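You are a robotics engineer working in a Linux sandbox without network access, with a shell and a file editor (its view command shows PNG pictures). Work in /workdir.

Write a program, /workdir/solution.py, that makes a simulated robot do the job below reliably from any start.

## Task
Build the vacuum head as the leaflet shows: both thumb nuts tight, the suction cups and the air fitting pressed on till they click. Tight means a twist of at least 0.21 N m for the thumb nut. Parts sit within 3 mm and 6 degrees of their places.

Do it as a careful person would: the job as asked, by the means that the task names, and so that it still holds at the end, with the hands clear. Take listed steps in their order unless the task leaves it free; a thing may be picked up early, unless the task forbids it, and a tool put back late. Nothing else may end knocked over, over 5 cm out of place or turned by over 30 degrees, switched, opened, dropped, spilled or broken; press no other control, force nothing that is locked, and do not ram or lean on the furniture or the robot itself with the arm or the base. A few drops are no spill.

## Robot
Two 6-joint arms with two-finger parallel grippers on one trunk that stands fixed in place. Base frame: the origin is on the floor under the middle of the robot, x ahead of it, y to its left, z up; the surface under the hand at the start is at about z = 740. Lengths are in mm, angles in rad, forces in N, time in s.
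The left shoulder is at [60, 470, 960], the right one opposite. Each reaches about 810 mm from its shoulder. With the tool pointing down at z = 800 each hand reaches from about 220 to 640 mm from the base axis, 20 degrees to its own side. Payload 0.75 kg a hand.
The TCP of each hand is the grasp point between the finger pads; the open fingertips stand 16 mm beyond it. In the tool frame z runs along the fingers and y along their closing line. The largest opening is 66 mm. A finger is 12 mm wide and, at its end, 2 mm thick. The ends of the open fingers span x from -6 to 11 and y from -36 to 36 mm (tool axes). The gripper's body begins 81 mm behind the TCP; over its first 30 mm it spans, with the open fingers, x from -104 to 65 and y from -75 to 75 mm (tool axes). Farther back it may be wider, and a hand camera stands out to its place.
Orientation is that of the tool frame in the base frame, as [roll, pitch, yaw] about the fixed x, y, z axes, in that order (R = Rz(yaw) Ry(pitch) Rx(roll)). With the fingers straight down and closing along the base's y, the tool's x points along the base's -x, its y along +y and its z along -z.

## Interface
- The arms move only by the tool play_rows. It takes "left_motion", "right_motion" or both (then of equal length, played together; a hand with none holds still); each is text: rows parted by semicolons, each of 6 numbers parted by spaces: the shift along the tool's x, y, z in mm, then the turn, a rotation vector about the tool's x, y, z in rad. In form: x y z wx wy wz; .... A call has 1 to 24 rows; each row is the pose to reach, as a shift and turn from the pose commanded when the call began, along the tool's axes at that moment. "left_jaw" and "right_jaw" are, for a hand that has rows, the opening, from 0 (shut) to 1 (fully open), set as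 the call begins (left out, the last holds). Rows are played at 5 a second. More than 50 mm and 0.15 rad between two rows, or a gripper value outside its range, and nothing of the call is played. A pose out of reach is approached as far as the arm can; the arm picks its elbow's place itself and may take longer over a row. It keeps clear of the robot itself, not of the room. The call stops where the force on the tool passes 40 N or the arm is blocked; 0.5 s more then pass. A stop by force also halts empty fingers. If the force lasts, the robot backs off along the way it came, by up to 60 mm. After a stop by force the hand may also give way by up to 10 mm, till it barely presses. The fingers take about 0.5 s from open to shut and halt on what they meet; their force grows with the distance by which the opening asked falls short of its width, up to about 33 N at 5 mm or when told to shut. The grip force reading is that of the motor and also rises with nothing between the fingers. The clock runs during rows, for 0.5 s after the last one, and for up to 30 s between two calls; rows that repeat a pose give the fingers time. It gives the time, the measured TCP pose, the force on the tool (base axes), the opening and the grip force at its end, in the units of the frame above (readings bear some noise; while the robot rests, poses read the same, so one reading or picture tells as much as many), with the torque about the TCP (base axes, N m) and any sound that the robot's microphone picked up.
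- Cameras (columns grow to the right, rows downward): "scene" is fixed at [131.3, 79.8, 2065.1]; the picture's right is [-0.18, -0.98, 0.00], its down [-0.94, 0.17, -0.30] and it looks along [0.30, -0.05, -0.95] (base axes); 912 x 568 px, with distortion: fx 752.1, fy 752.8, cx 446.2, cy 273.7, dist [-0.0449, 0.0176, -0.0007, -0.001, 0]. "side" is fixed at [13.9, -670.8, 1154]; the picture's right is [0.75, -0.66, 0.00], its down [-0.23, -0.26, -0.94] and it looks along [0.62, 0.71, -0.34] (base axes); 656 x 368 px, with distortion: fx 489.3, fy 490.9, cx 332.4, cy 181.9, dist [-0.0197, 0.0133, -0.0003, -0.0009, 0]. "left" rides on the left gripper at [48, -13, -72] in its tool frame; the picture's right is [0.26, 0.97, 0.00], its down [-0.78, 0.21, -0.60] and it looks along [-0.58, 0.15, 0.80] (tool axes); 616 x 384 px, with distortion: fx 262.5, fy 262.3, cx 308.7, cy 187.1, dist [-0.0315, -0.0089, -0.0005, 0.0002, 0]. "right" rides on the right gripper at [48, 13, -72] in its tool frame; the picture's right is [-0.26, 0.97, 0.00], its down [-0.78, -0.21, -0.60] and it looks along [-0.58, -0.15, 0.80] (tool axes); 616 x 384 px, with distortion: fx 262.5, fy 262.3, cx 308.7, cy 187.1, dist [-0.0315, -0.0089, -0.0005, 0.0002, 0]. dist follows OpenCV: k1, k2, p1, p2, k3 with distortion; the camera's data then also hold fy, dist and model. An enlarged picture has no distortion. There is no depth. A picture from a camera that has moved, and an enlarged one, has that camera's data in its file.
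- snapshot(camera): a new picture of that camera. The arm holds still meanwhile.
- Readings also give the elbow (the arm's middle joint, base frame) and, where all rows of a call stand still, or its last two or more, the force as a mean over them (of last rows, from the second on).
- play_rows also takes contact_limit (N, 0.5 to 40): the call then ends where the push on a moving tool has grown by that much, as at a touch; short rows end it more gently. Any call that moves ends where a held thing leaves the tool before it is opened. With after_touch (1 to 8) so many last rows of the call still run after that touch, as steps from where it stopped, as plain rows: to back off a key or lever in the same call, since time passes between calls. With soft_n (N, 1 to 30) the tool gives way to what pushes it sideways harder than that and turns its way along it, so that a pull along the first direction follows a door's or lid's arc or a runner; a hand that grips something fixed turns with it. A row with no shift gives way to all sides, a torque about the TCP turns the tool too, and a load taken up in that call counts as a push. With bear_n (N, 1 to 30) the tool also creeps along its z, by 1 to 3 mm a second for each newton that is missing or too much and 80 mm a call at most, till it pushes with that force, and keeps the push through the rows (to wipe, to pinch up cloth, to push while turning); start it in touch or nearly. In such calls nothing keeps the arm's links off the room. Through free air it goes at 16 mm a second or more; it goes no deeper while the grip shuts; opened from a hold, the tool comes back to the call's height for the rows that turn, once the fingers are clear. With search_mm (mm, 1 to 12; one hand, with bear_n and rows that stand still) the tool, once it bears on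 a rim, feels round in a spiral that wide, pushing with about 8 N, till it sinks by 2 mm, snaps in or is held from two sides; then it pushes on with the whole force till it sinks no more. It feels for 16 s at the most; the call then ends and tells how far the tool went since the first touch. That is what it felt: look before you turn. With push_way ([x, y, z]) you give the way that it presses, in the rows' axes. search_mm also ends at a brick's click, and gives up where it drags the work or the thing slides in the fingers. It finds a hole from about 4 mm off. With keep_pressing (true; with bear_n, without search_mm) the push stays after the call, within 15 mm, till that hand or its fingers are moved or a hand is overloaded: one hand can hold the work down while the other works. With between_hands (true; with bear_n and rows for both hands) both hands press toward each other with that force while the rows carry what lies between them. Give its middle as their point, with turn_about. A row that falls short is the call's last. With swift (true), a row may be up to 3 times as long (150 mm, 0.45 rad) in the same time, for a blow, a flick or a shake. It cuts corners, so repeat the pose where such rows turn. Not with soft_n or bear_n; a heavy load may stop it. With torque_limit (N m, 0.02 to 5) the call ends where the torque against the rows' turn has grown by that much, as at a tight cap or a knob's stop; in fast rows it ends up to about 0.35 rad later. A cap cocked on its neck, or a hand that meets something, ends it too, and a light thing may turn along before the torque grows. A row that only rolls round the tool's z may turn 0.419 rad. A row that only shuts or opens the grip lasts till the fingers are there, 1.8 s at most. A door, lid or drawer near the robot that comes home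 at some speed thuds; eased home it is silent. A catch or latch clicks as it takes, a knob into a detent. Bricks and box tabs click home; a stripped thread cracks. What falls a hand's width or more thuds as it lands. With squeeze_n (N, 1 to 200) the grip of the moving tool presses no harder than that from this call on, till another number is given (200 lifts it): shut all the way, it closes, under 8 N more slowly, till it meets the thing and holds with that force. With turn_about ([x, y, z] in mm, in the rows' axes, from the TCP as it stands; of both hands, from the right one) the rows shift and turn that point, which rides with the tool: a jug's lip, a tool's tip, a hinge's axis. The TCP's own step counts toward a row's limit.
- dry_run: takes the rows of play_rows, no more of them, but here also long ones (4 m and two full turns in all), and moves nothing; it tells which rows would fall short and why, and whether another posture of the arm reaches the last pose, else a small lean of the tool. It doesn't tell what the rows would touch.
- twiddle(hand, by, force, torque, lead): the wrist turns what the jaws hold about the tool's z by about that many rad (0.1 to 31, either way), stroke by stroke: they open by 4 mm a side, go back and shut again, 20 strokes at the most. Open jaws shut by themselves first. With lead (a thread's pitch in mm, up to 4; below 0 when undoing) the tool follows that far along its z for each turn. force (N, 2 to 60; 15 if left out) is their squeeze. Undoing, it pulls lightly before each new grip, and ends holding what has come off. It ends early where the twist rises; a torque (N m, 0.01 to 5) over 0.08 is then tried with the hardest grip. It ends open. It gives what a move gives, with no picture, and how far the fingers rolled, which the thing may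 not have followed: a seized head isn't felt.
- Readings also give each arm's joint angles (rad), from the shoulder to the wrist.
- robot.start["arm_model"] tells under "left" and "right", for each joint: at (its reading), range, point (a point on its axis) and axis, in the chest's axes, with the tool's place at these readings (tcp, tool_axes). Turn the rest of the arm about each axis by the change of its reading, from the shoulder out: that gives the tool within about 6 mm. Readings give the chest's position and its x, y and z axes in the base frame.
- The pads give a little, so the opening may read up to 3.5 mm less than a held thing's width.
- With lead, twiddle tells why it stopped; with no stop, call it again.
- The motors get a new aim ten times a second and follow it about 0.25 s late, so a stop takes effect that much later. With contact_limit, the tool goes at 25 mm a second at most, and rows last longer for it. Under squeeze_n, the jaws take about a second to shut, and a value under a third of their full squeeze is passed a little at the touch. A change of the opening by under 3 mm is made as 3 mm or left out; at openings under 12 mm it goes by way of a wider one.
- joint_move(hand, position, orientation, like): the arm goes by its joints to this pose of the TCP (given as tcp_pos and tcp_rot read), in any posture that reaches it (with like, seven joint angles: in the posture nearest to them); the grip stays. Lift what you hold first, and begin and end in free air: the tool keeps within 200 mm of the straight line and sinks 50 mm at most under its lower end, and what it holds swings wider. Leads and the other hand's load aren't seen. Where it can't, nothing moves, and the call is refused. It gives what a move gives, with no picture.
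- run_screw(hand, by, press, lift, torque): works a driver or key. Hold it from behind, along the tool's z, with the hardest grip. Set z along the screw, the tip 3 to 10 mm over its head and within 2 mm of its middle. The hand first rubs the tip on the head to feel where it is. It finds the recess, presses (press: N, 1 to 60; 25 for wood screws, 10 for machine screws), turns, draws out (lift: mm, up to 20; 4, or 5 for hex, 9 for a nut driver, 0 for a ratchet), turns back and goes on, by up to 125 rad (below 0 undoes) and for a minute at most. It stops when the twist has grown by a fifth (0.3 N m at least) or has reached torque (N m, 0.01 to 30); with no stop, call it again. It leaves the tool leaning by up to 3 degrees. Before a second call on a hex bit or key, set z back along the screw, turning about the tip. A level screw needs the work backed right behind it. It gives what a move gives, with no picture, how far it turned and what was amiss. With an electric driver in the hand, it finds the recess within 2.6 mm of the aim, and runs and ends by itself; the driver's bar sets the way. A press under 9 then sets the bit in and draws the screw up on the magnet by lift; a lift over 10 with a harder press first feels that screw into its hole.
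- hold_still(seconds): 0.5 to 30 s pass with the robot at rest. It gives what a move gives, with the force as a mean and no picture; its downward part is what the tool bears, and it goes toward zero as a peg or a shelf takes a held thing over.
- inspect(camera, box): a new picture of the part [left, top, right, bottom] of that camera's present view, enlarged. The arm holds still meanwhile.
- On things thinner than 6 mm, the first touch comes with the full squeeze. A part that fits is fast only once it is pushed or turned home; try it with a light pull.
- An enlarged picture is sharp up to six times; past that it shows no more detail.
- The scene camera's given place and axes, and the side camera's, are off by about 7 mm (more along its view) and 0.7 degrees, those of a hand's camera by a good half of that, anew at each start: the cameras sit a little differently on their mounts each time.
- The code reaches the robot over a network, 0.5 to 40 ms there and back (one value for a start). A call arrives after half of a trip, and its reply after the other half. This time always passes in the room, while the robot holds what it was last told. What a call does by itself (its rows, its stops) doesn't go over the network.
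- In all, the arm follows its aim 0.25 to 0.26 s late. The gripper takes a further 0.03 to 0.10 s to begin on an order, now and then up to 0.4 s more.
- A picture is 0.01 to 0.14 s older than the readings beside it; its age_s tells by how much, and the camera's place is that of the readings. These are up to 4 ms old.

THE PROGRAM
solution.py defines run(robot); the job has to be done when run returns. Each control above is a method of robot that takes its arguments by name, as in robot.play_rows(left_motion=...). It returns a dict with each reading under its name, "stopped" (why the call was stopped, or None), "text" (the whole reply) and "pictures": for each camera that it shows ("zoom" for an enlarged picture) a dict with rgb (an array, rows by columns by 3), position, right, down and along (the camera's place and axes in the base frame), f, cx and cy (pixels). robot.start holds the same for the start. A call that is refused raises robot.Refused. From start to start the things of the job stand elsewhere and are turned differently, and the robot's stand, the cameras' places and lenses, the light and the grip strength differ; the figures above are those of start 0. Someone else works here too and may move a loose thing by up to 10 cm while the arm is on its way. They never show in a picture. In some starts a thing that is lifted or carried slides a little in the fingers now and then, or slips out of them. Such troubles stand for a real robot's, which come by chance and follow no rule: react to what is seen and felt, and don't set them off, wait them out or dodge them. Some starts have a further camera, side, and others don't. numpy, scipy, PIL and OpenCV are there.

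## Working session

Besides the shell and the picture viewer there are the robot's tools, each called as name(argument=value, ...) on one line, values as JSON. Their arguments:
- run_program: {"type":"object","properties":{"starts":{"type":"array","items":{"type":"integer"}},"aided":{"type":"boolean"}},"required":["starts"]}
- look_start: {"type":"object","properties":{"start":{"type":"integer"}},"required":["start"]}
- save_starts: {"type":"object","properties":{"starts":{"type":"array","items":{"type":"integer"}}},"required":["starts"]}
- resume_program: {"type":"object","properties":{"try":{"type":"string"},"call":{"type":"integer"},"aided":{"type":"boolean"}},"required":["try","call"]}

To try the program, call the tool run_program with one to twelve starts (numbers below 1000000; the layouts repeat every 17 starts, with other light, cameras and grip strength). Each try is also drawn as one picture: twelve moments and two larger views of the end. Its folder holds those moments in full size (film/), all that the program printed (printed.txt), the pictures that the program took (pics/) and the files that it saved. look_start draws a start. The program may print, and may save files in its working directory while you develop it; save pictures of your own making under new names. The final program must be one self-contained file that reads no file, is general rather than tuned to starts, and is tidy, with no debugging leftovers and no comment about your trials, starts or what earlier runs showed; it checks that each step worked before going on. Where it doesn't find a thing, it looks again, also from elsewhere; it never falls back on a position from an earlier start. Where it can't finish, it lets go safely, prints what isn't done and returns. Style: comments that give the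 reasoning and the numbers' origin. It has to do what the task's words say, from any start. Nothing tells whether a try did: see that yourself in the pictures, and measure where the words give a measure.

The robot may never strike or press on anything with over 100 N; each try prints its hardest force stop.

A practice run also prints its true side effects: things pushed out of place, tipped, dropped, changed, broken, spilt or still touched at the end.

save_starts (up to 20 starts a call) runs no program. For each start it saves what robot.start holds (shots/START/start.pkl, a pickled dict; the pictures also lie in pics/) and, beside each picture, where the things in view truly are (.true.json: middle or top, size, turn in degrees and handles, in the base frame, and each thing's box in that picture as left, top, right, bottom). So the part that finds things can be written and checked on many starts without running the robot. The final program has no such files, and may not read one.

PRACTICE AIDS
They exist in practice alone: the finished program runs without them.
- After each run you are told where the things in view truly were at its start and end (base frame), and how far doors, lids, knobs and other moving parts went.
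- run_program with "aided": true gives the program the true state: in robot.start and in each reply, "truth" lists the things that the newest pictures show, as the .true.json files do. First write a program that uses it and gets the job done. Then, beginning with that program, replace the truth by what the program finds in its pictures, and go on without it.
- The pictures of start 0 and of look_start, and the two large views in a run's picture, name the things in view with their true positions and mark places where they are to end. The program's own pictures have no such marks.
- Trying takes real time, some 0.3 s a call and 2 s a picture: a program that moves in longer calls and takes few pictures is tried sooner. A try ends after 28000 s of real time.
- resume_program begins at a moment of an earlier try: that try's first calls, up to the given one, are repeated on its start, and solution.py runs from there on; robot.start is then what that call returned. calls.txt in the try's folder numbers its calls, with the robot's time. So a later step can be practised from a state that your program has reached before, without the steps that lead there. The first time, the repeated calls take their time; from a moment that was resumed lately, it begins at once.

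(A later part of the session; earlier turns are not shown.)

```bash
cd /workdir/dev; cat f_bench.py g_hand.py
```

```text
# ---------------------------------------------------------------- what is where

RIGID = spread(0.01, 0.001)
SEATED = spread((0.3, 0.3, 0.2), (0.4, 0.4, 0.3))  # a part in its socket or place: the fits have 0.3 mm of play
TIP = np.array([4.0, 0.0, 15.8])                   # the middle of the fingertips, in the tool frame
FINGER_BOX = [170, 70, 450, 244]                   # of a hand's picture: where the fingertips show
CLOSE_BOX = [148, 16, 468, 216]                    # and what lies just beyond them
LAYOUT = pose((450, 0, TABLE_Z))                   # the middle of the parts


class Part(Thing):
    """A part lies on the bench (base None) or at `offset` from its base: another part or a hand."""

    def __init__(self, kind, T, base=None):
        super().__init__(kind, T)
        self.lay(5.0) if base is None else self.fix(base, SEATED)

    def lay(self, doubt):
        """On the bench, within `doubt` mm of where it is believed."""
        self.base, self.offset = None, flat_pose(*self.place[:2], TABLE_Z, yaw_of(self.pose))
        self.sigma = spread((doubt, doubt, 0.02), (0.01, 0.01, 8 if self.kind == "nut" else 0.6 * doubt))
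        self.pose = self.offset

    def fix(self, base, sigma, offset=None):
        self.base, self.sigma = base, sigma
        self.offset = inverse(base.pose) @ self.pose if offset is None else offset
        self.pose = base.pose @ self.offset

    def seen(self):
        return self.support > 0.55 and self.matched > 15

    def missed(self):
        return self.support <= 0.55 and self.expected > 25


class View:
    """The joint fit of a hand and the parts to one picture of that hand's camera."""

    def __init__(self, bench, arm, picture):
        self.picture, self.hand = picture, bench.hands[arm]
        self.camera, self.screens = Thing("camera", self.hand.pose @ arm.mount), bench.fingers(arm, self.hand)
        self.parts = [part for part in bench.parts if part.base is self.hand or part.base not in bench.hands.values()]
        self.ties = [Tie(self.hand, None, arm.doubt())] + [Tie(thing, self.hand, RIGID) for thing in [self.camera] + self.screens]
        # Until a hand has seen it, the whole layout may be off by 35 mm, as the overhead camera's aim is.
        self.layout = None if bench.anchored else Thing("layout", LAYOUT)
        if self.layout:
            self.ties.append(Tie(self.layout, None, spread((20, 20, 0.01), (0.01, 0.01, 0.8))))
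        self.own = {part: Tie(part, part.base or self.layout, part.sigma) for part in self.parts}
        self.things = [tie.thing for tie in self.ties] + self.parts
        self.zoom = 1.6 if picture.f > 400 else 1.0

    def group(self, part):
        return [other for other in self.parts if part in (other, other.base)]

    def state(self):
        return [(thing, dict(vars(thing))) for thing in self.things]

    def score(self):
        return sum(part.matched for part in self.parts if part.base is not self.hand)

    def all_ties(self, parts, stiff):
        """While the search is wide, what rests on a part stays with it."""
        return self.ties + [Tie(part, part.base, RIGID, self.own[part].offset) if stiff and part.base in parts else self.own[part]
                            for part in parts]

    def fit(self, reaches, left_out=()):
        parts, screens = [part for part in self.parts if part not in left_out], self.screens + list(left_out)
        fit_edges(self.picture, self.camera, parts, self.all_ties(parts, True), screens, self.zoom * np.array(reaches))
        self.edges = fit_edges(self.picture, self.camera, parts, self.all_ties(parts, False), screens, self.zoom * np.array((2.5, 2)))

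    def fit_all(self, first):
        """Parts that fit badly are hunted for near by, and left out if that doesn't help."""
        prior = self.state()
        if first:
            align_roughly(self.picture, self.camera, self.parts, self.screens, self.all_ties(self.parts, True), 12)
        self.fit((8, 6, 4))
        groups = [self.group(part) for part in self.parts if part.base is None]
        for group in sorted(groups, key=lambda group: -sum(part.expected for part in group)):
            if not first and sum(part.expected for part in group) > 25 and share_matched(group) < 0.75:
                self.hunt_for(group, prior)
        missed = [part for group in groups for part in group if part.missed() or group_missed(group)]
        if missed and len(missed) < len(self.parts):
            self.fit((4,), missed)
        for group in groups:  # what rests on a part bears that part out as well
            base = next(part for part in group if part.base is None)
            base.expected, base.matched = (sum(getattr(part, name) for part in group if part is base or part not in missed)
                                           for name in ("expected", "matched"))

    def hunt_for(self, group, prior):
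        """Set out again from the group's old place, and from the hand's too unless something else bears the hand out."""
        before, score = self.state(), self.score()
        sure = any(part.support > 0.75 and part.matched > 60 and part.base is not self.hand and part not in group for part in self.parts)
        for thing, old in prior:
            if thing in group or not sure:
                thing.pose = old["pose"]
        base, steps = next(part for part in group if part.base is None), np.arange(-12, 12.1, 1.5)
        turns = grid([0], [0], np.arange(-10, 10.1, 1.25) * DEG if base.shape.radius > 20 else [0])
        held = [part for part in self.parts if part.base is self.hand]
        move = hunt(self.picture, self.camera, group, self.screens + held, base.place, turns, grid(steps, steps, (-2.5, 0, 2.5)))
        for part in group:
            part.pose = move @ part.pose
        tie = self.own[base]
        self.own[base] = Tie(base, tie.base, np.maximum(tie.sigma, np.abs(difference(base.pose, tie.offset)) * (1, 1, 0, 0, 0, 1)), tie.offset)
        self.fit((4, 3) if sure else (6, 4))
        if self.score() <= score:
            self.own[base] = tie
            for thing, old in before:
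                vars(thing).update(old)


def share_matched(parts):
    return sum(part.matched for part in parts) / max(1, sum(part.expected for part in parts))


def group_missed(parts):
    return share_matched(parts) <= 0.55 and sum(part.expected for part in parts) > 25


class Bench:
    """The parts, kept up to date by the pictures."""

    def __init__(self, robot, arms):
        self.robot, self.arms, self.parts = robot, arms, []
        self.hands = {arm: Thing("hand", arm.tool) for arm in arms}
        self.overhead = None
        self.anchored = False

    def all(self, kind):
        return [part for part in self.parts if part.kind == kind]

    def one(self, kind):
        return self.all(kind)[0]

    def update(self):
        """Let each part follow what it rests on or is held by."""
        for arm, hand in self.hands.items():
            hand.pose = arm.tool
        for _ in range(2):
            for part in self.parts:
                part.pose = part.base.pose @ part.offset if part.base else part.offset

    def survey(self):
        """Find all parts in the overhead picture. Returns the kinds of which some are missing."""
        picture = Picture(self.robot.snapshot(camera="scene")["pictures"]["scene"])
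        colours = colour_maps(picture, picture.pose)
        self.parts, self.overhead, missing = [], Thing("camera", picture.pose), []
        for kind, count in (("flange", 1), ("block", 1), ("keeper", 1), ("holder", 1), ("nut", 2), ("cup", 3)):
            found = [T for score, T in find_on_bench(picture, picture.pose, colours, kind, count) if score > 0.62]
            self.parts += [Part(kind, T) for T in found]
            missing += [kind] * (len(found) < count)
        if missing:
            return missing
        # The holder has its brass at one end and the fitting at the other.
        holder = self.one("holder")
        ends = [picture.project(apply(inverse(picture.pose) @ holder.pose, [(x, 0, z) for z in range(24, 54, 3)])) for x in (-63, 63)]
        brass = [sum(colours["brass"][int(v), int(u)] and not colours["orange"][int(v), int(u)] for u, v in end) for end in ends]
        if brass[1] > brass[0] + 3:
            holder.pose = holder.offset = holder.pose @ flat_pose(0, 0, 0, math.pi)
        for x, kind, z in zip(SOCKETS, ["plunger"] * 3 + ["fitting"], (4, 4, 4, 8)):
            self.parts.append(Part(kind, holder.pose @ flat_pose(x, 0, z), holder))
        fit_edges(picture, self.overhead, self.parts, [Tie(part, part.base, part.sigma) for part in self.parts], reaches=(4, 2.5, 2))
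        for part in self.parts:
            if part.base is None:
                part.lay(4.0)  # this camera's scale is off by up to 2 %
        self.update()
        return []

    def find_again(self, part):
        """Look for a part from overhead, with the arms out of the way. Returns whether it was found."""
        picture = Picture(self.robot.snapshot(camera="scene")["pictures"]["scene"])
        colours = colour_maps(picture, self.overhead.pose)
        if part.kind not in TOPS:
            return False
        # What has been built on the flange hides its colour, but keeps within its outline.
        colour = ~colours["bench"] if part.kind == "flange" and self.one("block").base else None
        known = [other for other in self.all(part.kind) if other is not part and other.base is None]
        found = [T for score, T in find_on_bench(picture, self.overhead.pose, colours, part.kind, len(known) + 2, colour)
                 if score > 0.5 and all(norm(T[:2, 3] - other.place[:2]) > 15 for other in known)]
        if found:
            T = min(found, key=lambda T: norm(T[:3, 3] - part.place))
            part.pose = flat_pose(*T[:3, 3], yaw_of(part.pose) + wrap(yaw_of(T) - yaw_of(part.pose), math.pi))
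            part.lay(5.0)
            self.update()
        return bool(found)

    def fingers(self, arm, hand):
        # Pressed pads read narrower than what they hold, so a finger may lie a little farther out.
        return [Thing("finger", hand.pose @ pose((0, side * arm.width / 2, 0)), FINGERS[side]) for side in (-1, 1)]

    def calibrate(self, arm):
        """Find where the camera sits on the hand from the fingers' edges, at three openings over the bench."""
        given, found = arm.mount, []
        for opening in (40, 20, FULL_OPENING):
            arm.jaws(opening)
            picture = Picture(self.robot.inspect(camera=arm.side, box=FINGER_BOX)["pictures"]["zoom"])
            camera, fingers = Thing("camera", found[-1] if found else given), self.fingers(arm, Thing("hand", np.eye(4)))
            fit_edges(picture, camera, fingers, [Tie(camera, None, spread(4, 0.4), given)], reaches=(50, 40, 30, 20, 12, 8, 6, 4, 3))
            if min(finger.support for finger in fingers) > 0.6:
                found.append(camera.pose)
        if found:
            arm.mount = nudged(given, np.median([difference(T, given) for T in found], 0))
        return bool(found)

    def look(self, arm, close=False):
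        """Take a picture with the hand's camera, and fit the hand and the parts to it.
        Returns whether the hand's pose was found."""
        if close:
            picture = Picture(self.robot.inspect(camera=arm.side, box=CLOSE_BOX)["pictures"]["zoom"])
        else:
            picture = Picture(self.robot.snapshot(camera=arm.side)["pictures"][arm.side])
        self.update()
        hand = self.hands[arm]
        if arm.held:
            self.find_in_hand(picture, arm)
        self.view = view = View(self, arm, picture)
        view.fit_all(arm.seen_at is None)
        found = any(part.seen() and part.base is not hand for part in view.parts)
        if found:
            arm.correct(hand.pose)
            for part in view.parts:
                if part.base is None and part.seen():
                    part.lay(max(0.7, min(part.sigma[0], 2 * part.doubt[:2].max())))  # at least 0.7, as things get nudged
                elif part.base is None and view.layout:
                    part.pose = view.layout.pose @ inverse(LAYOUT) @ part.offset
                    part.lay(part.sigma[0])
                elif part.base and part.seen() and part.sigma is not SEATED:
                    part.offset = inverse(part.base.pose) @ part.pose
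            if view.layout:
                self.overhead.pose, self.anchored = view.layout.pose @ inverse(LAYOUT) @ self.overhead.pose, True
        self.update()
        return found

    def find_in_hand(self, picture, arm):
        """Fit the held part alone. If that goes badly, it may have slid or swivelled between the pads."""
        hand, part = self.hands[arm], arm.held
        camera, before, fits = Thing("camera", hand.pose @ arm.mount), part.pose, []
        screens = self.fingers(arm, hand) + [p for p in self.parts if p is not part and norm(p.place - part.place) < 110]
        for again in (False, True):
            part.pose = before
            if again:
                turns, shifts = grid([0], np.arange(-15, 15.1, 1.5) * DEG, [0]), grid(range(-6, 7), [0], range(-6, 13))
                part.pose = hunt(picture, camera, [part], screens, apply(hand.pose, TIP), *(
                    steps @ hand.pose[:3, :3].T for steps in (turns, shifts))) @ before
            fit_edges(picture, camera, [part], [Tie(part, hand, part.sigma)], screens, np.array([5, 3, 2]) * picture.f / 260)
            if part.seen():
                fits.append((part.support - 0.1 * again, again, part.pose))
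                if part.support > 0.8:
                    break
        part.pose = max(fits)[2] if fits else before
        part.fix(hand, part.sigma)


# ---------------------------------------------------------------- taking and putting down

# Where the fingertips go on each kind of part (its own frame), and how wide it is there.
GRIPS = {"flange": ((0, BOSS_Y, FLANGE_TOP + 2.5), 22), "block": ((0, 0, 10), 44), "keeper": ((0, 0, 2), 30),
         "plunger": ((0, 0, 31), 12), "nut": ((0, 0, 3.5), 28), "cup": ((0, 0, 6), 22), "fitting": ((0, 0, 17), 16)}
PLATES = ("block", "keeper")
# Leaning the tip ahead brings the camera lower, so that it sees the part's foot and where it is to go (degrees).
LEAST_LEAN = {"flange": 0, "block": 8, "keeper": 4, "plunger": 12, "nut": 0, "cup": 8, "fitting": 8}
CLEAR_Z = TABLE_Z + 100  # above the finished head, which is 83 mm tall


def skin(corners, count=7):
    """Points on the lines between all corners of a convex solid."""
    a, b = np.triu_indices(len(corners), 1)
    return np.vstack([corners[a] + (corners[b] - corners[a]) * share for share in np.linspace(0, 1, count)])


FINGER_SKIN = {side: np.vstack([skin(FINGERS[side].solids[0][0], 9), FINGERS[side].solids[1][0]]) for side in (-1, 1)}
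BODY_SKIN = np.vstack([grid(range(-104, 66, 13), range(-75, 76, 15), [-81]), grid([45, 57, 69], range(-36, 37, 12), [-58])])


def clearance(tool, opening, parts, above=TABLE_Z):
    """The least gap between the hand and these parts, counting their solids that reach `above` a height."""
    points = apply(tool, np.vstack([BODY_SKIN] + [FINGER_SKIN[side] + (0, side * opening / 2, 0) for side in (-1, 1)]))
    gap = 30.0
    for part in parts:
        local = apply(inverse(part.pose), points)
        local = local[((local > part.shape.low - gap) & (local < part.shape.high + gap)).all(1)]
        for corners, planes in part.shape.solids if len(local) else ():
            if apply(part.pose, corners)[:, 2].max() > above + 1:
                gap = min(gap, (local @ planes[:, :3].T + planes[:, 3]).max(1).min())
    return gap


def bearing(arm, place):
    return math.atan2(place[1] - arm.shoulder[1], place[0] - arm.shoulder[0])


def span(arm, place):
    return norm(place[:2] - arm.shoulder[:2])


def backed(tool, distance):
    return tool @ pose((0, 0, -distance))


def grip_pose(part, heading, lean):
    """The tool's pose on a part. A leaning fingertip has one corner lower, so it is raised by as much."""
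    if part.kind in PLATES:
        heading += wrap(yaw_of(part.pose) - heading, math.pi)
    turn = downward(heading, lean)
    return pose(apply(part.pose, GRIPS[part.kind][0]) + UP * 6 * math.sin(abs(lean)) - turn @ TIP, turn)


def offer(part, seat, heading, lift):
    """The tool's pose at which the held part stands upright `lift` above `seat` (base frame)."""
    if part.kind in PLATES:
        turn = rot((0, 0, heading + wrap(yaw_of(seat) - heading, math.pi)))
        ends = np.sign(part.offset[0, 0])  # the tool's x points against its heading
        return pose(seat[:3, 3] + UP * lift, turn @ np.diag([-ends, -ends, 1])) @ inverse(part.offset)
    axis = part.offset[:3, 2]
    turn = downward(heading, math.atan2(-axis[0], -axis[2]))
    turn = rot(np.cross(turn @ axis, UP)) @ turn
    return pose(seat[:3, 3] + UP * lift - turn @ part.offset[:3, 3], turn)


class Hand:
    """What one arm does with the parts."""

    def __init__(self, arm, bench):
        self.arm, self.bench, self.parked = arm, bench, False

    def look(self, close=False):
        return self.bench.look(self.arm, close)

    def see(self, part, close=False):
        """Look, and insist on seeing this part."""
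        if not (self.look(close) and part.seen()):
            raise Trouble("the %s is not where it was" % part.kind, part)

    def lowest(self):
        """The height of the fingertips or of what hangs from them."""
        self.bench.update()
        return min([apply(self.arm.tool, TIP)[2]] + ([self.arm.held.place[2]] if self.arm.held else []))

    def travel(self, goal, opening=None):
        """Up, across above everything, and down."""
        arm, self.parked = self.arm, False
        hanging = arm.tool[2, 3] - self.lowest()
        if norm(goal[:2, 3] - arm.tool[:2, 3]) > 25 or norm(difference(goal, arm.tool)[3:]) > 0.3:
            if self.lowest() < CLEAR_Z - 5:
                arm.move(self.within_reach(shifted(arm.tool, z=CLEAR_Z - self.lowest())))
            arm.swing(self.within_reach(shifted(goal, z=max(0, CLEAR_Z + hanging - goal[2, 3]))), opening)
        arm.move(goal, opening=opening)

    def within_reach(self, tool):
        """The pose, drawn toward the shoulder if need be."""
        inward = -rot((0, 0, bearing(self.arm, tool[:3, 3])))[:, 0]
        for distance in range(0, 61, 5):
            if self.arm.joints_for(shifted(tool, *distance * inward)) is not None:
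                return shifted(tool, *distance * inward)
        return tool

    def park(self):
        """Beside the bench, out of the overhead camera's way and the other arm's."""
        if not self.parked:
            self.travel(pose((300, math.copysign(620, self.arm.shoulder[1]), 980), downward(0)))
            self.parked = True

    def view(self, part, turn=0.0):
        """Look at a part from 13 cm above the bench, with the open fingers on either side of it."""
        tool = backed(pose(part.place + UP * 40, downward(bearing(self.arm, part.place) + turn, 0.2)), 80)
        self.travel(self.within_reach(tool), FULL_OPENING)
        self.see(part)

    def reaches(self, tool, bend=0.5):
        return all(self.arm.joints_for(T, bend=bend) is not None for T in (tool, backed(tool, 50)))

    def choose_grip(self, part, site=None):
        """(cost, heading, lean) of the most upright grip that is in reach and clear of the other parts,
        and if possible stays in reach while the part is slid to `site`."""
        radial, opening = bearing(self.arm, part.place), min(FULL_OPENING, GRIPS[part.kind][1] + 14)
        others = [other for other in self.bench.parts if other is not part and other is not part.base]
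        headings = [yaw_of(part.pose), yaw_of(part.pose) + math.pi] if part.kind in PLATES else radial + np.arange(-120, 121, 15) * DEG
        choices = []
        for heading in headings:
            for lean in range(LEAST_LEAN[part.kind], 41, 4):
                tool = grip_pose(part, heading, lean * DEG)
                if self.reaches(tool):
                    gap = clearance(tool, opening, others)
                    short = 0 if site is None else 1 - self.slide_end(tool, part.pose, site)[0]
                    choices.append((lean + 0.1 * abs(wrap(heading - radial)) / DEG + 6 * max(0, 8 - gap) + 100 * short, heading, lean * DEG))
                    break
        return min(choices, default=(math.inf, None, None))

    def slide_end(self, tool, start, site):
        """The share of the way from `start` to `site` that a part can be slid, and the tool's pose there.
        The part swivels a little in the fingers, so the turn is overdone by 40 %."""
        q, reached = self.arm.joints_for(tool, bend=0.1), (0.0, tool)
        for share in np.linspace(0.125, 1, 8):
            end = between(start, site, share) @ inverse(start) @ tool
            end = nudged(end, np.r_[0, 0, 1, 0, 0, 0.4 * share * difference(site, start)[5]])
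            q = self.arm.joints_for(end, q, bend=0.4)
            if q is None:
                break
            reached = share, end
        return reached

    def grips(self, part):
        """The pads give by up to 3.5 mm, and a cup squashes to half its width."""
        width = GRIPS[part.kind][1]
        return (7 if part.kind == "cup" else width - 5) < self.arm.width < width + 2

    def close_on(self, part, site=None):
        """Go down round a part and shut the fingers on it."""
        arm, (cost, *grip) = self.arm, self.choose_grip(part, site)
        if cost == math.inf:
            raise Trouble("the %s hand doesn't reach the %s" % (arm.side, part.kind))
        self.travel(backed(grip_pose(part, *grip), 70), min(FULL_OPENING, GRIPS[part.kind][1] + 16))
        self.see(part)
        above = part.shape.high[2] - GRIPS[part.kind][0][2] if part.kind != "flange" else 10
        arm.move(backed(grip_pose(part, *grip), above + 6))
        self.see(part)
        goal = grip_pose(part, *grip)
        arm.move(backed(goal, 3), step=8)
        arm.settle(goal, TIP, across=1.3, height=1.3, turn=DEG)
        arm.jaws(0)
        if not self.grips(part):
            raise Trouble("the fingers missed the %s" % part.kind, part)

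    def pick(self, part):
        arm = self.arm
        self.close_on(part)
        # While the part still stands, its height is known, so the picture tells exactly where it is in the hand.
        part.sigma = np.maximum(part.sigma, spread((2, 2, 0.2), (0.7, 0.7, 1.5 if part.kind in PLATES else 0.1)))
        self.look()
        part.fix(self.bench.hands[arm], spread((0.7, 0.5, 0.4), (1, 1, 1 if part.kind in PLATES else 0.1)))
        arm.held = part
        arm.move(self.within_reach(shifted(arm.tool, z=30)), step=6, free=False)
        self.check_hold()

    def check_hold(self):
        part = self.arm.held
        if not self.grips(part):
            self.bench.update()
            self.arm.held = None
            part.lay(5.0)
            raise Trouble("the %s slipped out of the fingers" % part.kind, part)

    def let_go(self, part):
        arm = self.arm
        arm.relax()
        arm.jaws(min(FULL_OPENING, GRIPS[part.kind][1] + 8))
        arm.held = None
        arm.move(self.within_reach(backed(arm.tool, 45)), step=8)

    def put_down(self, place):
        """Set the held part on the bench."""
        arm, part = self.arm, self.arm.held
        spot, heading = flat_pose(*place, TABLE_Z, yaw_of(part.pose)), bearing(arm, place)
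        self.travel(offer(part, spot, heading, 25))
        self.look()
        self.check_hold()
        arm.move(offer(part, spot, heading, 7), step=6)
        arm.sink(offer(part, spot, heading, -6), part.offset[:3, 3])
        self.bench.update()
        part.lay(3.0)
        self.let_go(part)
        self.see(part)

    def drag(self, flange, site):
        """Slide the flange by its boss, as far toward `site` as the arm can."""
        self.close_on(flange, site)
        self.look()
        share, end = self.slide_end(self.arm.tool, flange.pose, site)
        self.arm.haul(end)
        flange.pose = between(flange.pose, site, share)
        flange.lay(5.0)
        self.let_go(flange)

    def rake(self, plate):
        """Draw a plate that lies crosswise beyond reach 9 cm nearer, with the open fingers behind it."""
        arm, radial = self.arm, bearing(self.arm, plate.place)
        heading = radial + wrap(yaw_of(plate.pose) + math.pi / 2 - radial, math.pi)
        ahead = rot((0, 0, heading))[:, 0]

        def behind(lean):
            turn = downward(heading, lean * DEG)
            return pose(plate.place + ahead * (plate.shape.high[1] + 20) + UP * 6 - turn @ TIP, turn)

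        # Past 44 degrees the hand's camera would touch the bench.
        lean = next((lean for bend in (0.5, 0.25) for lean in range(8, 45, 4) if self.reaches(behind(lean), bend)), None)
        if lean is None:
            raise Trouble("the %s lies beyond reach" % plate.kind)
        self.travel(backed(behind(lean), 60), FULL_OPENING)
        self.see(plate)
        arm.move(shifted(behind(lean), z=plate.shape.high[2] + 8))
        self.see(plate)
        arm.move(behind(lean), step=6)
        arm.settle(behind(lean), TIP, across=3, height=1.3, turn=3 * DEG)
        arm.haul(shifted(behind(lean), *-100 * ahead))
        plate.pose = shifted(plate.pose, *-90 * ahead)
        plate.lay(5.0)
        arm.relax()
        arm.move(shifted(arm.tool, *(8 * ahead + 40 * UP)), step=8)
```

```bash
cd /workdir/dev; cat h_site.py i_fit.py j_job.py dbg.py
```

```text
# ---------------------------------------------------------------- the work site

BENCH_EDGE = 240.0  # x of the bench's near edge, with 1 cm to spare
UPRIGHT_REACH = 560.0  # from a shoulder: 606 mm of links, less what a wrist that reads 5 degrees off may need, and a bend


def outline(part):
    """Points round a part, seen from above."""
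    if part.shape.radius < 20:
        return part.place[:2] + polygon(part.shape.radius, 12)
    return apply(part.pose, skin(part.shape.solids[0][0][::2], 12))[:, :2]


def flange_gap(site, points):
    """How far points lie from the flange's bar and disc, were it at `site`."""
    local = np.abs((points - site[:2, 3]) @ site[:2, :2])
    return np.minimum(np.linalg.norm(np.maximum(local - (96, 25), 0), axis=1), np.linalg.norm(local, axis=1) - 56)


def good_site(site, left, right, margin=0.0):
    """The right hand must stand upright over both studs to turn the nuts, the left one reach the middle."""
    return (max(span(right, stud) for stud in apply(site, [(x, 0, 0) for x in STUDS])) < UPRIGHT_REACH + margin
            and span(left, site[:3, 3]) < UPRIGHT_REACH + 15 + margin
            and apply(site, SHAPES["flange"].solids[0][0])[:, 0].min() > BENCH_EDGE - margin / 2)


def choose_site(bench, left, right, turn_cost):
    """The nearest good site for the flange with room round it and on the way, and the parts that are in the way."""
    flange = bench.one("flange")
    loose = [part for part in bench.parts if part.base is None and part is not flange]
    points = np.vstack([outline(part) for part in loose])
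    owner = np.concatenate([[i] * len(outline(part)) for i, part in enumerate(loose)])
    small = np.array([part.shape.radius < 20 for part in loose])
    choices = []
    for x, y, degrees in grid(range(290, 421, 10), range(-80, 81, 10), range(-110, 1, 5)):
        site = flat_pose(x, y, TABLE_Z, degrees * DEG)
        if good_site(site, left, right):
            way = np.min([flange_gap(between(flange.pose, site, share), points) for share in np.linspace(0.15, 1, 8)], 0)
            gaps = np.full(len(loose), 99.0)
            np.minimum.at(gaps, owner, way)
            blocking = gaps < 14
            cost = (norm(site[:2, 3] - flange.place[:2]) + abs(degrees + 45)
                    + turn_cost * abs(wrap(degrees * DEG - yaw_of(flange.pose))) / DEG + 4 * np.maximum(0, 35 - gaps[~blocking]).sum()
                    + np.where(small, 250, 2000)[blocking].sum())
            choices.append((cost, len(choices), site, [part for part, hit in zip(loose, blocking) if hit]))
    return min(choices)[2:]


def choose_spot(bench, part, arm, site):
    """The nearest place in easy reach where a small part is clear of the others and of the flange's way."""
    flange = bench.one("flange")
    spots = grid(range(280, 620, 10), range(-450, 451, 10), [0])[:, :2]
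    gaps = cKDTree(np.vstack([outline(other) for other in bench.parts if other is not part])).query(spots)[0]
    for share in np.linspace(0, 1, 8):
        gaps = np.minimum(gaps, flange_gap(between(flange.pose, site, share), spots) - 15)
    spans = np.linalg.norm(spots - arm.shoulder[:2], axis=1)
    costs = np.linalg.norm(spots - part.place[:2], axis=1) + 20 * np.maximum(0, 55 - gaps) + 20 * np.maximum(0, np.abs(spans - 430) - 100)
    return spots[costs.argmin()]


# ---------------------------------------------------------------- fitting a part to the head

# How high above its seat a part first meets its mate, and how much deeper it is surely caught.
RIMS = {"block": (STUD_TOP - FLANGE_TOP, 5), "plunger": (BLOCK_HEIGHT, 4), "keeper": (26, 8), "nut": (10.3, 2.2),
        "cup": (NIPPLE, 3), "fitting": (SPIGOT, 3)}


class Mating:
    """Brings the held part onto its seat, a pose in the flange's frame."""

    def __init__(self, hand, seat):
        self.hand, self.arm, self.bench, self.part = hand, hand.arm, hand.bench, hand.arm.held
        self.flange, self.seat = hand.bench.one("flange"), seat
        self.rim, self.depth = RIMS[self.part.kind]
        self.heading = self.choose_heading()

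    def choose_heading(self):
        """As near to straight out from the shoulder as leaves the opened fingers room among the other parts."""
        radial = bearing(self.arm, self.flange.place)
        if self.part.kind in PLATES:
            return radial
        others, choices = [part for part in self.bench.parts if part is not self.part], []
        above = TABLE_Z + self.seat[2, 3] + (BLOCK_HEIGHT if self.part.kind == "plunger" else 0)
        for degrees in range(-120, 121, 15):
            tools = [offer(self.part, self.flange.pose @ self.seat, radial + degrees * DEG, lift) for lift in (0, self.rim + 30)]
            if all(self.arm.joints_for(tool, bend=0.3) is not None for tool in tools):
                gap = clearance(tools[0], GRIPS[self.part.kind][1] + 8, others, above)
                choices.append((0.1 * abs(degrees) + 4 * max(0, 8 - gap), radial + degrees * DEG))
        if not choices:
            raise Trouble("the %s arm doesn't reach the %s's place" % (self.arm.side, self.part.kind))
        return min(choices)[1]

    @property
    def foot(self):
        return self.part.offset[:3, 3]

    def goal(self, lift):
        return offer(self.part, self.flange.pose @ self.seat, self.heading, lift)

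    def lift(self):
        return -self.arm.error(self.goal(0), self.foot)[2]

    def miss(self):
        return norm(self.arm.error(self.goal(0), self.foot)[:2])

    def tilt(self):
        return tilt_of(self.arm.tool @ self.part.offset)

    def look(self, close=True):
        self.hand.check_hold()
        self.hand.see(self.flange, close)

    def line_up(self):
        self.hand.travel(self.goal(self.rim + 30))
        self.look(close=False)
        self.arm.move(self.goal(self.rim + 12), step=8)
        self.look()

    def hover(self, offset=(0, 0)):
        """Come to rest just over the mate."""
        arm, turn = self.arm, (0.25 if self.part.kind in PLATES else 3) * DEG
        arm.move(shifted(self.goal(self.rim + 7), *offset), step=5)
        arm.settle(shifted(self.goal(self.rim + 4), *offset), self.foot, across=1.0, height=2.0, turn=2 * turn)
        self.look()
        arm.settle(shifted(self.goal(self.rim + 3.5), *offset), self.foot, across=0.5, height=2.0, turn=turn)

    def caught(self):
        self.flange.lay(2.5)  # it slides easily
        self.look()
        higher_end = self.lift() + STUDS[1] * self.tilt() - 2 if self.part.kind in PLATES else 0
        return max(self.lift(), higher_end) < self.rim - self.depth + 1 and self.miss() < 3 and self.tilt() < 7 * DEG

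    def back_off(self):
        self.arm.move(self.goal(self.rim + 13), step=5, free=False)
        self.look()

    def engage(self):
        """Set the part on. A round part that misses feels for its mate; a plate would swivel in the fingers
        and jam if it did, so it is set down anew, after three misses round about."""
        for offset in [(0, 0)] * 3 + list(polygon(1.0, 4)):
            self.hover(offset)
            self.arm.sink(shifted(self.goal(self.rim - self.depth - 0.5), *offset), self.foot, self.depth + 1.2)
            if self.caught():
                return
            if self.part.kind not in PLATES and abs(self.lift() - self.rim) < 2.5:
                self.arm.search(3, 5)
                if self.caught():
                    return
            self.back_off()
        raise Trouble("the %s didn't find its way on" % self.part.kind)

    def lower(self):
        """Down to the seat, a centimetre at a time. A plate that is off centre catches on the studs
        where their thread ends: it is then lifted a little and centred again."""
        arm = self.arm
        for _ in range(14):
            if self.lift() < 1.2:
                return
            went = arm.sink(self.goal(max(-1.5, self.lift() - 11)), self.foot)
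            self.flange.lay(2.0)
            self.look()
            if self.lift() > 1.2 and (not went or self.tilt() > 1.3 * DEG):
                arm.move(self.goal(self.lift() + (0 if went else 4)), step=3, free=False)
                self.look()
                arm.settle(self.goal(self.lift()), self.foot, across=0.4, turn=0.25 * DEG, tries=3, free=False)
        raise Trouble("the %s sticks above its seat" % self.part.kind)

    def press_home(self, clicks):
        """Press ever harder till there is one more click than `clicks`. Returns whether it came."""
        for newtons in (6, 12, 17, 22, 26, 30, 33):
            if self.arm.clicks > clicks:
                break
            self.arm.press(self.goal(self.lift()), self.foot, newtons)
            self.flange.lay(2.0)
            self.look()
        return self.arm.clicks > clicks


SWEEP = 2.4         # a stroke rolls the wrist from -SWEEP to SWEEP, which keeps it 0.6 rad off its stops
NUT_OPENING = 40.0  # 6 mm clear of the nut on each side, and as much of the next plunger
TIGHT = 0.30        # N m: the 0.21 asked for, and room for the reading's error


class Screwing:
    """Runs a nut down its stud stroke by stroke, upright over it, and tightens it."""

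    def __init__(self, hand, nut, seat):
        self.hand, self.arm, self.nut, self.seat, self.flange = hand, hand.arm, nut, seat, hand.bench.one("flange")
        self.idle = []  # the twist read while the nut ran free: mostly the wrist's own friction

    def lift(self):
        return self.nut.offset[2, 3] - self.seat[2, 3]

    def goal(self, heading, above=0.0):
        """The tool's axis on the stud's, the fingertips 4 mm up the nut."""
        place = apply(self.flange.pose, self.seat[:3, 3]) + UP * (max(0, self.lift() / 2) + 4 + TIP[2] + above)
        return pose(place, downward(heading))

    def centre(self, across):
        arm = self.arm
        self.flange.lay(2.5)
        self.hand.see(self.flange, close=True)
        goal = self.goal(yaw_of(arm.tool) + math.pi)
        if norm(difference(goal, arm.tool)[3:]) > 1.3 * DEG:
            arm.move(goal, step=3)
        arm.settle(goal, np.array([0, 0, 10.0]), across=across, height=1.6, turn=1.0, tries=4)

    def run(self):
        arm, heading = self.arm, bearing(self.arm, self.flange.place)
        self.hand.travel(self.goal(heading, 45), NUT_OPENING)
        self.hand.see(self.flange)
        arm.move(self.goal(heading, 20), step=8)
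        self.hand.see(self.flange, close=True)
        arm.move(self.goal(heading, 2), step=5)
        for _ in range(16):  # 7 mm of thread take 8 strokes
            self.centre(2.0)
            arm.roll(-SWEEP - arm.q[5])
            self.centre(0.9)
            arm.jaws(0)
            if not self.hand.grips(self.nut):
                raise Trouble("the fingers missed the nut on its stud", self.flange)
            if arm.roll(SWEEP - arm.q[5], 0.4 if self.lift() > 2 else 0.22, torque_limit=0.15):
                self.idle.append(arm.twist())
            elif self.lift() < 2.5 and self.tighten():
                return
            arm.relax()
            arm.jaws(NUT_OPENING)
        raise Trouble("the nut didn't come tight")

    def tighten(self):
        """Turn on by 2 degrees at a time till the mean of three readings shows the twist."""
        arm, twists = self.arm, []
        while arm.q[5] < SWEEP + 0.4 and len(twists) < 40:
            arm.roll(0.035, 0.018)
            twists.append(arm.twist() - (np.median(self.idle) if self.idle else 0.06))
            if len(twists) >= 3 and np.mean(twists[-3:]) > TIGHT:
                return True
        return False


# ---------------------------------------------------------------- the job

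KEEPER_SEAT = FLANGE_TOP + BLOCK_HEIGHT
# The leaflet's steps in its order: the kind of part, and its seat on the flange.
STEPS = ([("block", flat_pose(0, 0, FLANGE_TOP))]
         + [("plunger", flat_pose(x, 0, FLANGE_TOP)) for x in GUIDES[::-1]]
         + [("keeper", flat_pose(0, 0, KEEPER_SEAT))]
         + [("nut", flat_pose(x, 0, KEEPER_SEAT + KEEPER_HEIGHT)) for x in STUDS]
         + [("cup", flat_pose(x, 0, FLANGE_TOP + PLUNGER_HEIGHT - NIPPLE)) for x in GUIDES]
         + [("fitting", flat_pose(0, BOSS_Y, BOSS_TOP - SPIGOT))])
PLACED = spread((0.4, 0.4, 2), (0.7, 0.7, 15))  # a part on its mate, at a height yet to be seen


class Job:
    def __init__(self, robot):
        arms = [Arm(robot, side) for side in ("left", "right")]
        self.bench = Bench(robot, arms)
        self.left, self.right = self.hands = [Hand(arm, self.bench) for arm in arms]
        self.done = 0

    def use(self, hand):
        """Only one hand is over the bench at a time."""
        for other in self.hands:
            if other is not hand:
                other.park()
        return hand

    def prepare(self):
        self.use(None)
        missing = self.bench.survey()
        if missing:
            raise Trouble("not found: " + ", ".join(missing))
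        self.flange = self.bench.one("flange")
        for hand, side in zip(self.hands, (1, -1)):
            self.use(hand).travel(pose((350, side * 380, 900), downward(0)))
            self.bench.calibrate(hand.arm)
            place = self.flange.place[:2] + (-90, side * 120)
            hand.travel(pose((*place, 920), downward(bearing(hand.arm, place))))
            hand.look()

    def find(self, part):
        self.use(None)
        if not self.bench.find_again(part):
            raise Trouble("the %s can't be found" % part.kind, part)

    def hand_for(self, part, site=None):
        """The hand with the better grip on a part; None if neither reaches it."""
        costs = [hand.choose_grip(part, site)[0] + 0.01 * span(hand.arm, part.place) for hand in self.hands]
        return self.hands[int(np.argmin(costs))] if min(costs) < math.inf else None

    def place_flange(self):
        """Slide the flange to where both arms can work on it, clearing small parts out of its way first."""
        arms = self.left.arm, self.right.arm
        for attempt in range(6):
            if good_site(self.flange.pose, *arms, margin=15):
                return
            site, blocking = choose_site(self.bench, *arms, turn_cost=8 if attempt else 0.3)
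            for part in blocking:
                hand = self.use(self.hand_for(part))
                hand.pick(part)
                hand.put_down(choose_spot(self.bench, part, hand.arm, site))
            self.use(self.hand_for(self.flange, site)).drag(self.flange, site)
            self.find(self.flange)
            self.use(self.left).view(self.flange)
        raise Trouble("the flange doesn't come within reach")

    def fetch(self, part):
        for _ in range(3):
            hand = self.hand_for(part)
            if hand:
                self.use(hand).pick(part)
                return hand
            if part.kind not in PLATES:
                break
            self.use(min(self.hands, key=lambda hand: span(hand.arm, part.place))).rake(part)
            self.find(part)
        raise Trouble("the %s lies beyond reach" % part.kind)

    def attach(self, part, seat):
        hand = next((hand for hand in self.hands if hand.arm.held is part), None)
        if hand is None:
            self.place_flange()
            hand = self.fetch(part)
        mating, clicks = Mating(self.use(hand), seat), hand.arm.clicks
        mating.line_up()
        mating.engage()
        if part.kind in ("cup", "fitting"):
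            if not mating.press_home(clicks):
                raise Trouble("the %s didn't click" % part.kind)
        elif part.kind != "nut":
            mating.lower()
        part.fix(self.flange, PLACED, seat @ flat_pose(0, 0, max(0, mating.lift()) * (part.kind == "nut")))
        hand.let_go(part)
        self.flange.lay(2.5)
        hand.see(self.flange)

    def step(self, kind, seat):
        part = next(part for part in self.bench.all(kind) if part.base is not self.flange)
        for attempt in range(6):
            try:
                if part.base is not self.flange:
                    self.attach(part, seat)
                if kind == "nut":
                    Screwing(self.use(self.right), part, seat).run()
                    self.right.let_go(part)
                part.fix(self.flange, SEATED, seat if kind != "nut" else flat_pose(*seat[:3, 3], yaw_of(part.offset)))
                return
            except Trouble as trouble:
                print("Trying again:", trouble)
                self.recover(trouble)
        raise Trouble("the %s is not on" % kind)

    def recover(self, trouble):
        for hand in self.hands:
            arm = hand.arm
            if not hand.parked:
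                if not arm.held and arm.width < FULL_OPENING - 5:
                    arm.relax()
                    arm.jaws(min(FULL_OPENING, arm.width + 10))
                arm.move(hand.within_reach(shifted(arm.tool, z=30)), step=6, free=False)
        if trouble.lost:
            self.find(trouble.lost.base or trouble.lost)

    def run(self):
        self.prepare()
        for kind, seat in STEPS:
            self.step(kind, seat)
            self.done += 1


def run(robot):
    job = Job(robot)
    try:
        job.run()
    except Trouble as trouble:
        print("Not finished:", trouble)
    job.use(None)


# ---- debugging (not part of the final file)
import pickle as _pk, time as _tm
np.set_printoptions(precision=2, suppress=True, linewidth=220)
_N = [0]
import builtins as _b
def print(*a, **k):
    with open('trace.txt', 'a') as f: _b.print(*a, file=f)
    if a and str(a[0]).startswith(('Trying', 'Not ', 'The ')): _b.print(*a)
def _overlay(pic, edges):
    im = np.clip(pic.rgb, 0, 255).astype(np.uint8).copy()
    if edges is not None:
        for p, t, e in zip(edges.pixels, edges.trust, edges.misses()):
            c = (255, 0, 255) if t == 0 else (0, 255, 0) if abs(e) < 1.5 else (255, 255, 0)
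            cv2.circle(im, tuple(int(v) for v in np.round(p * 16)), 9, c, -1, cv2.LINE_AA, 4)
    return im
_look = Bench.look
def look(self, arm, *a, **k):
    before = arm.tool.copy(); t0 = _tm.process_time()
    idx = lambda b: None if b is None else self.parts.index(b) if b in self.parts else 'hand' if b is self.hands[arm] else 'other'
    pre = dict(parts=[(p.kind, p.offset.copy(), p.sigma.copy(), idx(p.base)) for p in self.parts], anchored=self.anchored, close=bool(a and a[0] or k.get('close')),
               tool=arm.tool.copy(), doubt=arm.doubt(), seen_at=arm.seen_at)
    r = _look(self, arm, *a, **k); _N[0] += 1
    d = difference(arm.tool, before)
    cv2.imwrite('L%03d.jpg' % _N[0], _overlay(self.view.picture, self.view.edges)[..., ::-1], [1, 92])
    _pk.dump(dict(pre=pre, rgb=np.clip(self.view.picture.rgb, 0, 255).astype(np.uint8), K=self.view.picture.K, side=arm.side, tool=arm.tool, mount=arm.mount, width=arm.width,
                  parts=[(p.kind, p.pose, p.support, p.matched, p.base.kind if p.base else None) for p in self.parts]), open('L%03d.pkl' % _N[0], 'wb'))
    print('  L%d %s t=%.0f %.1fs %s corr' % (_N[0], arm.side[0], arm.reply['clock'], _tm.process_time()-t0, '' if r else 'FAIL'), d[:3].round(1), (d[3:] / DEG).round(1),
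          ' '.join('%s%.1f/%d' % (p.kind[:2], p.support, p.matched) for p in self.parts if p.matched>10 or p.missed()),
          ('held %s %s' % (arm.held.offset[:3, 3], arm.held.offset[:2, 2] / DEG)) if arm.held else '')
    return r
Bench.look = look
_read = Arm.read
def read(self, reply):
    _read(self, reply)
    if reply.get('stopped'): print('  STOP', reply['stopped'][:150])
    for l in reply.get('text','').split('\n'):
        if l and ': [' not in l and not l.startswith(('clock','left_','right_','chest','stopped in','stops so far')): print('  TEXT', l[:400])
Arm.read = read
_LOG = []
_play, _lose = Arm.play, Arm.lose_aim
def _rec(self, what):
    J = self.forward(self.q)[1]; w = np.r_[self.reply[self.side + '_force'], np.array(self.reply[self.side + '_ft_torque']) * 1000]
    _LOG.append(dict(what=what, side=self.side, t=self.reply['clock'], aim=self.aim.copy(), q=self.q.copy(), way=self.way.copy(), slack=self.slack.copy(), tau=J.T @ w / 1000, w=w, held=self.held and self.held.kind))
    _pk.dump(_LOG, open('log.pkl', 'wb'))
def play(self, aims, opening=None, free=True, **o):
    r = _play(self, aims, opening, free, **o); _rec(self, 'free' if free else 'touch'); return r
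def lose(self):
    _rec(self, 'lost ' + str(self.reply['stopped'])[:12]); _lose(self)
Arm.play, Arm.lose_aim = play, lose
def _trace(cls, name, after=None, before=None):
    f = getattr(cls, name)
    def g(self, *a, **k):
        if before: print(before(self, *a))
        r = f(self, *a, **k)
        if after: print(after(self, r, *a))
        return r
    setattr(cls, name, g)
def _say(what):
    def f(m, r, *a):
        A = m.arm; return '   %s%s: t %.0f lift %.1f (rim %.0f) err %s tilt %.1f F %s w %.1f' % (what, '' if r is None else ' ' + str(r), A.reply['clock'], m.lift(), m.rim,
            (A.error(m.goal(0), m.foot) * (1, 1, 1, 1 / DEG))[[0, 1, 3]].round(1), m.tilt() / DEG, A.force, A.width)
    return f
for _n in ('hover', 'caught', 'lower'): _trace(Mating, _n, _say(_n))
_ml = Mating.look
def _mlook(self, close=True):
    _ml(self, close)
    if self.lift() < self.rim - 1 or self.part.kind in ('cup', 'fitting') and self.lift() < self.rim + 1.5: print(_say('seen')(self, None))
Mating.look = _mlook
_trace(Mating, 'choose_heading', lambda m, r: '   heading %.0f' % ((r - bearing(m.arm, m.flange.place)) / DEG))
_trace(Job, 'step', before=lambda j, k, s: '== %s %s t=%.0f' % (k, s[:3, 3], max(h.arm.reply['clock'] for h in j.hands)))
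_trace(Job, 'attach', lambda j, r, p, s: '   attached %s at %s support %.2f/%d; flange %s %.1f' % (p.kind, p.offset[:3, 3], p.support, p.matched, j.flange.place[:2], yaw_of(j.flange.pose) / DEG))
_trace(Hand, 'close_on', lambda h, r, p, *_: '   gripped %s by %s w %.1f lean %.0f' % (p.kind, h.arm.side, h.arm.width, (math.pi - tilt_of(h.arm.tool)) / DEG))
_trace(Bench, 'find_again', lambda b, r, p: '   find_again %s %s %s %.0f' % (p.kind, r, p.place[:2], yaw_of(p.pose) / DEG))
_trace(Arm, 'search', lambda a, r, *_: '   searched')
_trace(Arm, 'press', lambda a, r, g, p, n: '   press %d F %s' % (n, a.force))
_trace(Hand, 'rake', lambda h, r, p: '   raked'); _trace(Hand, 'put_down', lambda h, r, p: '   put down %s' % p); _trace(Hand, 'drag', lambda h, r, f, s: '   dragged to %s %.0f' % (s[:2, 3], yaw_of(s) / DEG))
_roll = Arm.roll
def roll(self, angle, *a, **k):
    r = _roll(self, angle, *a, **k)
    if angle > 0: print('   roll %.2f %s q6 %.3f lag %.3f twist %.2f w %.1f F %s' % (angle, r, self.q[5], self.aim[5] - self.q[5], self.twist(), self.width, self.force))
    return r
Arm.roll = roll
_trace(Screwing, 'centre', lambda s, r, a: '   centre %.1f nut %s yaw %.0f err %s flange %s %.1f' % (a, s.nut.offset[:3, 3], yaw_of(s.nut.offset) / DEG, (difference(s.goal(yaw_of(s.arm.tool) + math.pi), s.arm.tool) * [1, 1, 1, 57, 57, 57])[:5].round(1), s.flange.place[:2], yaw_of(s.flange.pose) / DEG))
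```

```bash
cd /workdir/dev; cat t21.py t25.py replay.py; ls ../runs | tail -30; ls ../shots/0 ../shots/0/*
```

```text
import pickle,sys,json,glob
exec(''.join(open('/workdir/dev/'+f).read() for f in 'a_geom.py b_shapes.py c_fit.py d_find.py e_arm.py f_bench.py g_hand.py h_site.py i_fit.py j_job.py'.split()))
np.set_printoptions(precision=2,suppress=True,linewidth=200)
class R: pass
def job(s):
    r=R(); r.start=pickle.load(open(f'/workdir/shots/{s}/start.pkl','rb')); return Job(r)
if __name__=='__main__':
    j=job(16); A=j.left.arm
    print(A.limits, A.points, A.home_pose)
    p=Part('keeper',flat_pose(670,207,740,-98*DEG))
    radial=bearing(A,p.place); heading=radial+wrap(yaw_of(p.pose)+math.pi/2-radial,math.pi); ahead=rot((0,0,heading))[:,0]
    for lean in range(20,70,5):
        turn=downward(heading,lean*DEG); T=pose(p.place+ahead*35+UP*6-turn@TIP,turn)
        print(lean, norm(apply(T,(0,0,-200))-A.shoulder), A.joints_for(T,bend=0.1), A.joints_for(backed(T,50),bend=.1))
    for s in range(37):
        for f in glob.glob(f'/workdir/shots/{s}/pics/*.true.json'):
            for x in json.load(open(f))['things']:
                if x['name'][:4] not in('flan','guid','keep','air ','bras','suct','thum','plun'): print(s,x)
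from t21 import *
import os
def load(f):
    d=json.load(open(f.replace('.png','.json'))); d['rgb']=cv2.imread(f)[...,::-1]; return Picture(d)
NAMES={'flange':'flange plate','block':'guide block','keeper':'keeper plate','holder':'plunger holder','nut':'thumb nut','cup':'suction cup'}
if __name__=='__main__':
  out={k:[] for k in NAMES}
  for d in sorted(glob.glob('/workdir/runs/02[456]_*')):
    s=int(d.split('start')[1]); f=sorted(glob.glob(d+'/pics/*scene.png'),key=lambda f:int(os.path.basename(f).split('_')[0]))
    f=[x for x in f if not os.path.basename(x).startswith('000')][0]
    pic=load(f); col=colour_maps(pic,pic.pose); row=[]
    for kind,count in (("flange", 1), ("block", 1), ("keeper", 1), ("holder", 1), ("nut", 2), ("cup", 3)):
        sh=SHAPES[kind]
        r=find_on_bench(pic,pic.pose,col[sh.colour],col['bench'],[c for c,_ in sh.solids],np.array([450,0,740.]),np.arange(-180,0,3)*DEG,count+1)
        row.append('%s %.2f/%.2f'%(kind[:2],r[count-1][0],r[count][0]))
    print(s,os.path.basename(f),*row)
# replay.py RUN n... : rerun saved looks with the present code
import sys,glob,time,types; sys.path.insert(0,'/workdir/dev')
from vu import *; G=lib('a_geom','b_shapes','c_fit','d_find','e_arm','f_bench'); globals().update(G)
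np.set_printoptions(precision=2,suppress=True,linewidth=200)
class FA:
    def doubt(s): return s._d
    def correct(s,T): s.tool=T
def setup(fn):
    d=pickle.load(open(fn,'rb')); K=d['K']; pre=d['pre']
    data=dict(rgb=d['rgb'],f=K[0,0],fy=K[1,1],cx=K[0,2],cy=K[1,2],right=[1,0,0],down=[0,1,0],along=[0,0,1],position=[0,0,0])
    rob=types.SimpleNamespace(snapshot=lambda camera:{'pictures':{camera:data}},inspect=lambda **k:{'pictures':{'zoom':data}})
    A,O=FA(),FA(); A.side=d['side']; A.tool=O.tool=pre['tool']; O.tool=pose((0,0,2000)); A._d=pre['doubt']; A.seen_at=pre['seen_at']; A.mount=d['mount']; A.width=d['width']; A.held=None
    B=Bench(rob,[A,O]); B.anchored=pre['anchored']; B.overhead=Thing('c',np.eye(4)); B.parts=[Part(k,np.eye(4)) for k,*_ in pre['parts']]
    for p,(k,off,sig,b) in zip(B.parts,pre['parts']):
        p.offset,p.sigma=off,SEATED if np.allclose(sig,SEATED) else sig; p.base=None if b is None else B.hands[A] if b=='hand' else B.hands[O] if b=='other' else B.parts[b]
        if b=='hand': A.held=p
    B.update(); return B,A,pre
def rundir(run): return sorted(glob.glob('/workdir/runs/*'))[-1] if run=='-' else glob.glob('/workdir/runs/'+run+'*')[0]
if __name__=='__main__':
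    ims=[]
    for n in sys.argv[2:]:
        run,n=n.split(':') if ':' in n else (sys.argv[1],n)
        B,A,pre=setup(f'{rundir(run)}/L{int(n):03d}.pkl'); t=time.time(); r=B.look(A,pre['close']); d=difference(A.tool,pre['tool'])
        print(n,r,'%.1fs'%(time.time()-t),d[:3],d[3:]/DEG,' '.join('%s%.2f/%d'%(p.kind[:2],p.support,p.matched) for p in B.parts if p.expected>10),A.held and (A.held.offset[:3,3],A.held.offset[:2,2]/DEG))
        ims.append(overlay(B.view.picture,B.view.edges,1))
    mont(ims,2 if len(ims)<5 else 3)
013_start0
014_start2
015_start0
016_start3
017_start3
018_start3
019_start3
020_start3
021_start3
022_start3
023_start3
024_start0
024_start4
024_start7
025_start10
025_start12
025_start16
025_start5
025_start6
025_start8
026_start10
026_start11
026_start14
026_start15
026_start16
026_start18
026_start19
026_start30
026_start6
026_start9
../shots/0/start.pkl

../shots/0:
pics
start.pkl

../shots/0/pics:
000_left.json
000_left.png
000_left.true.json
000_right.json
000_right.png
000_right.true.json
000_scene.json
000_scene.png
000_scene.true.json
000_side.json
000_side.png
000_side.true.json
```

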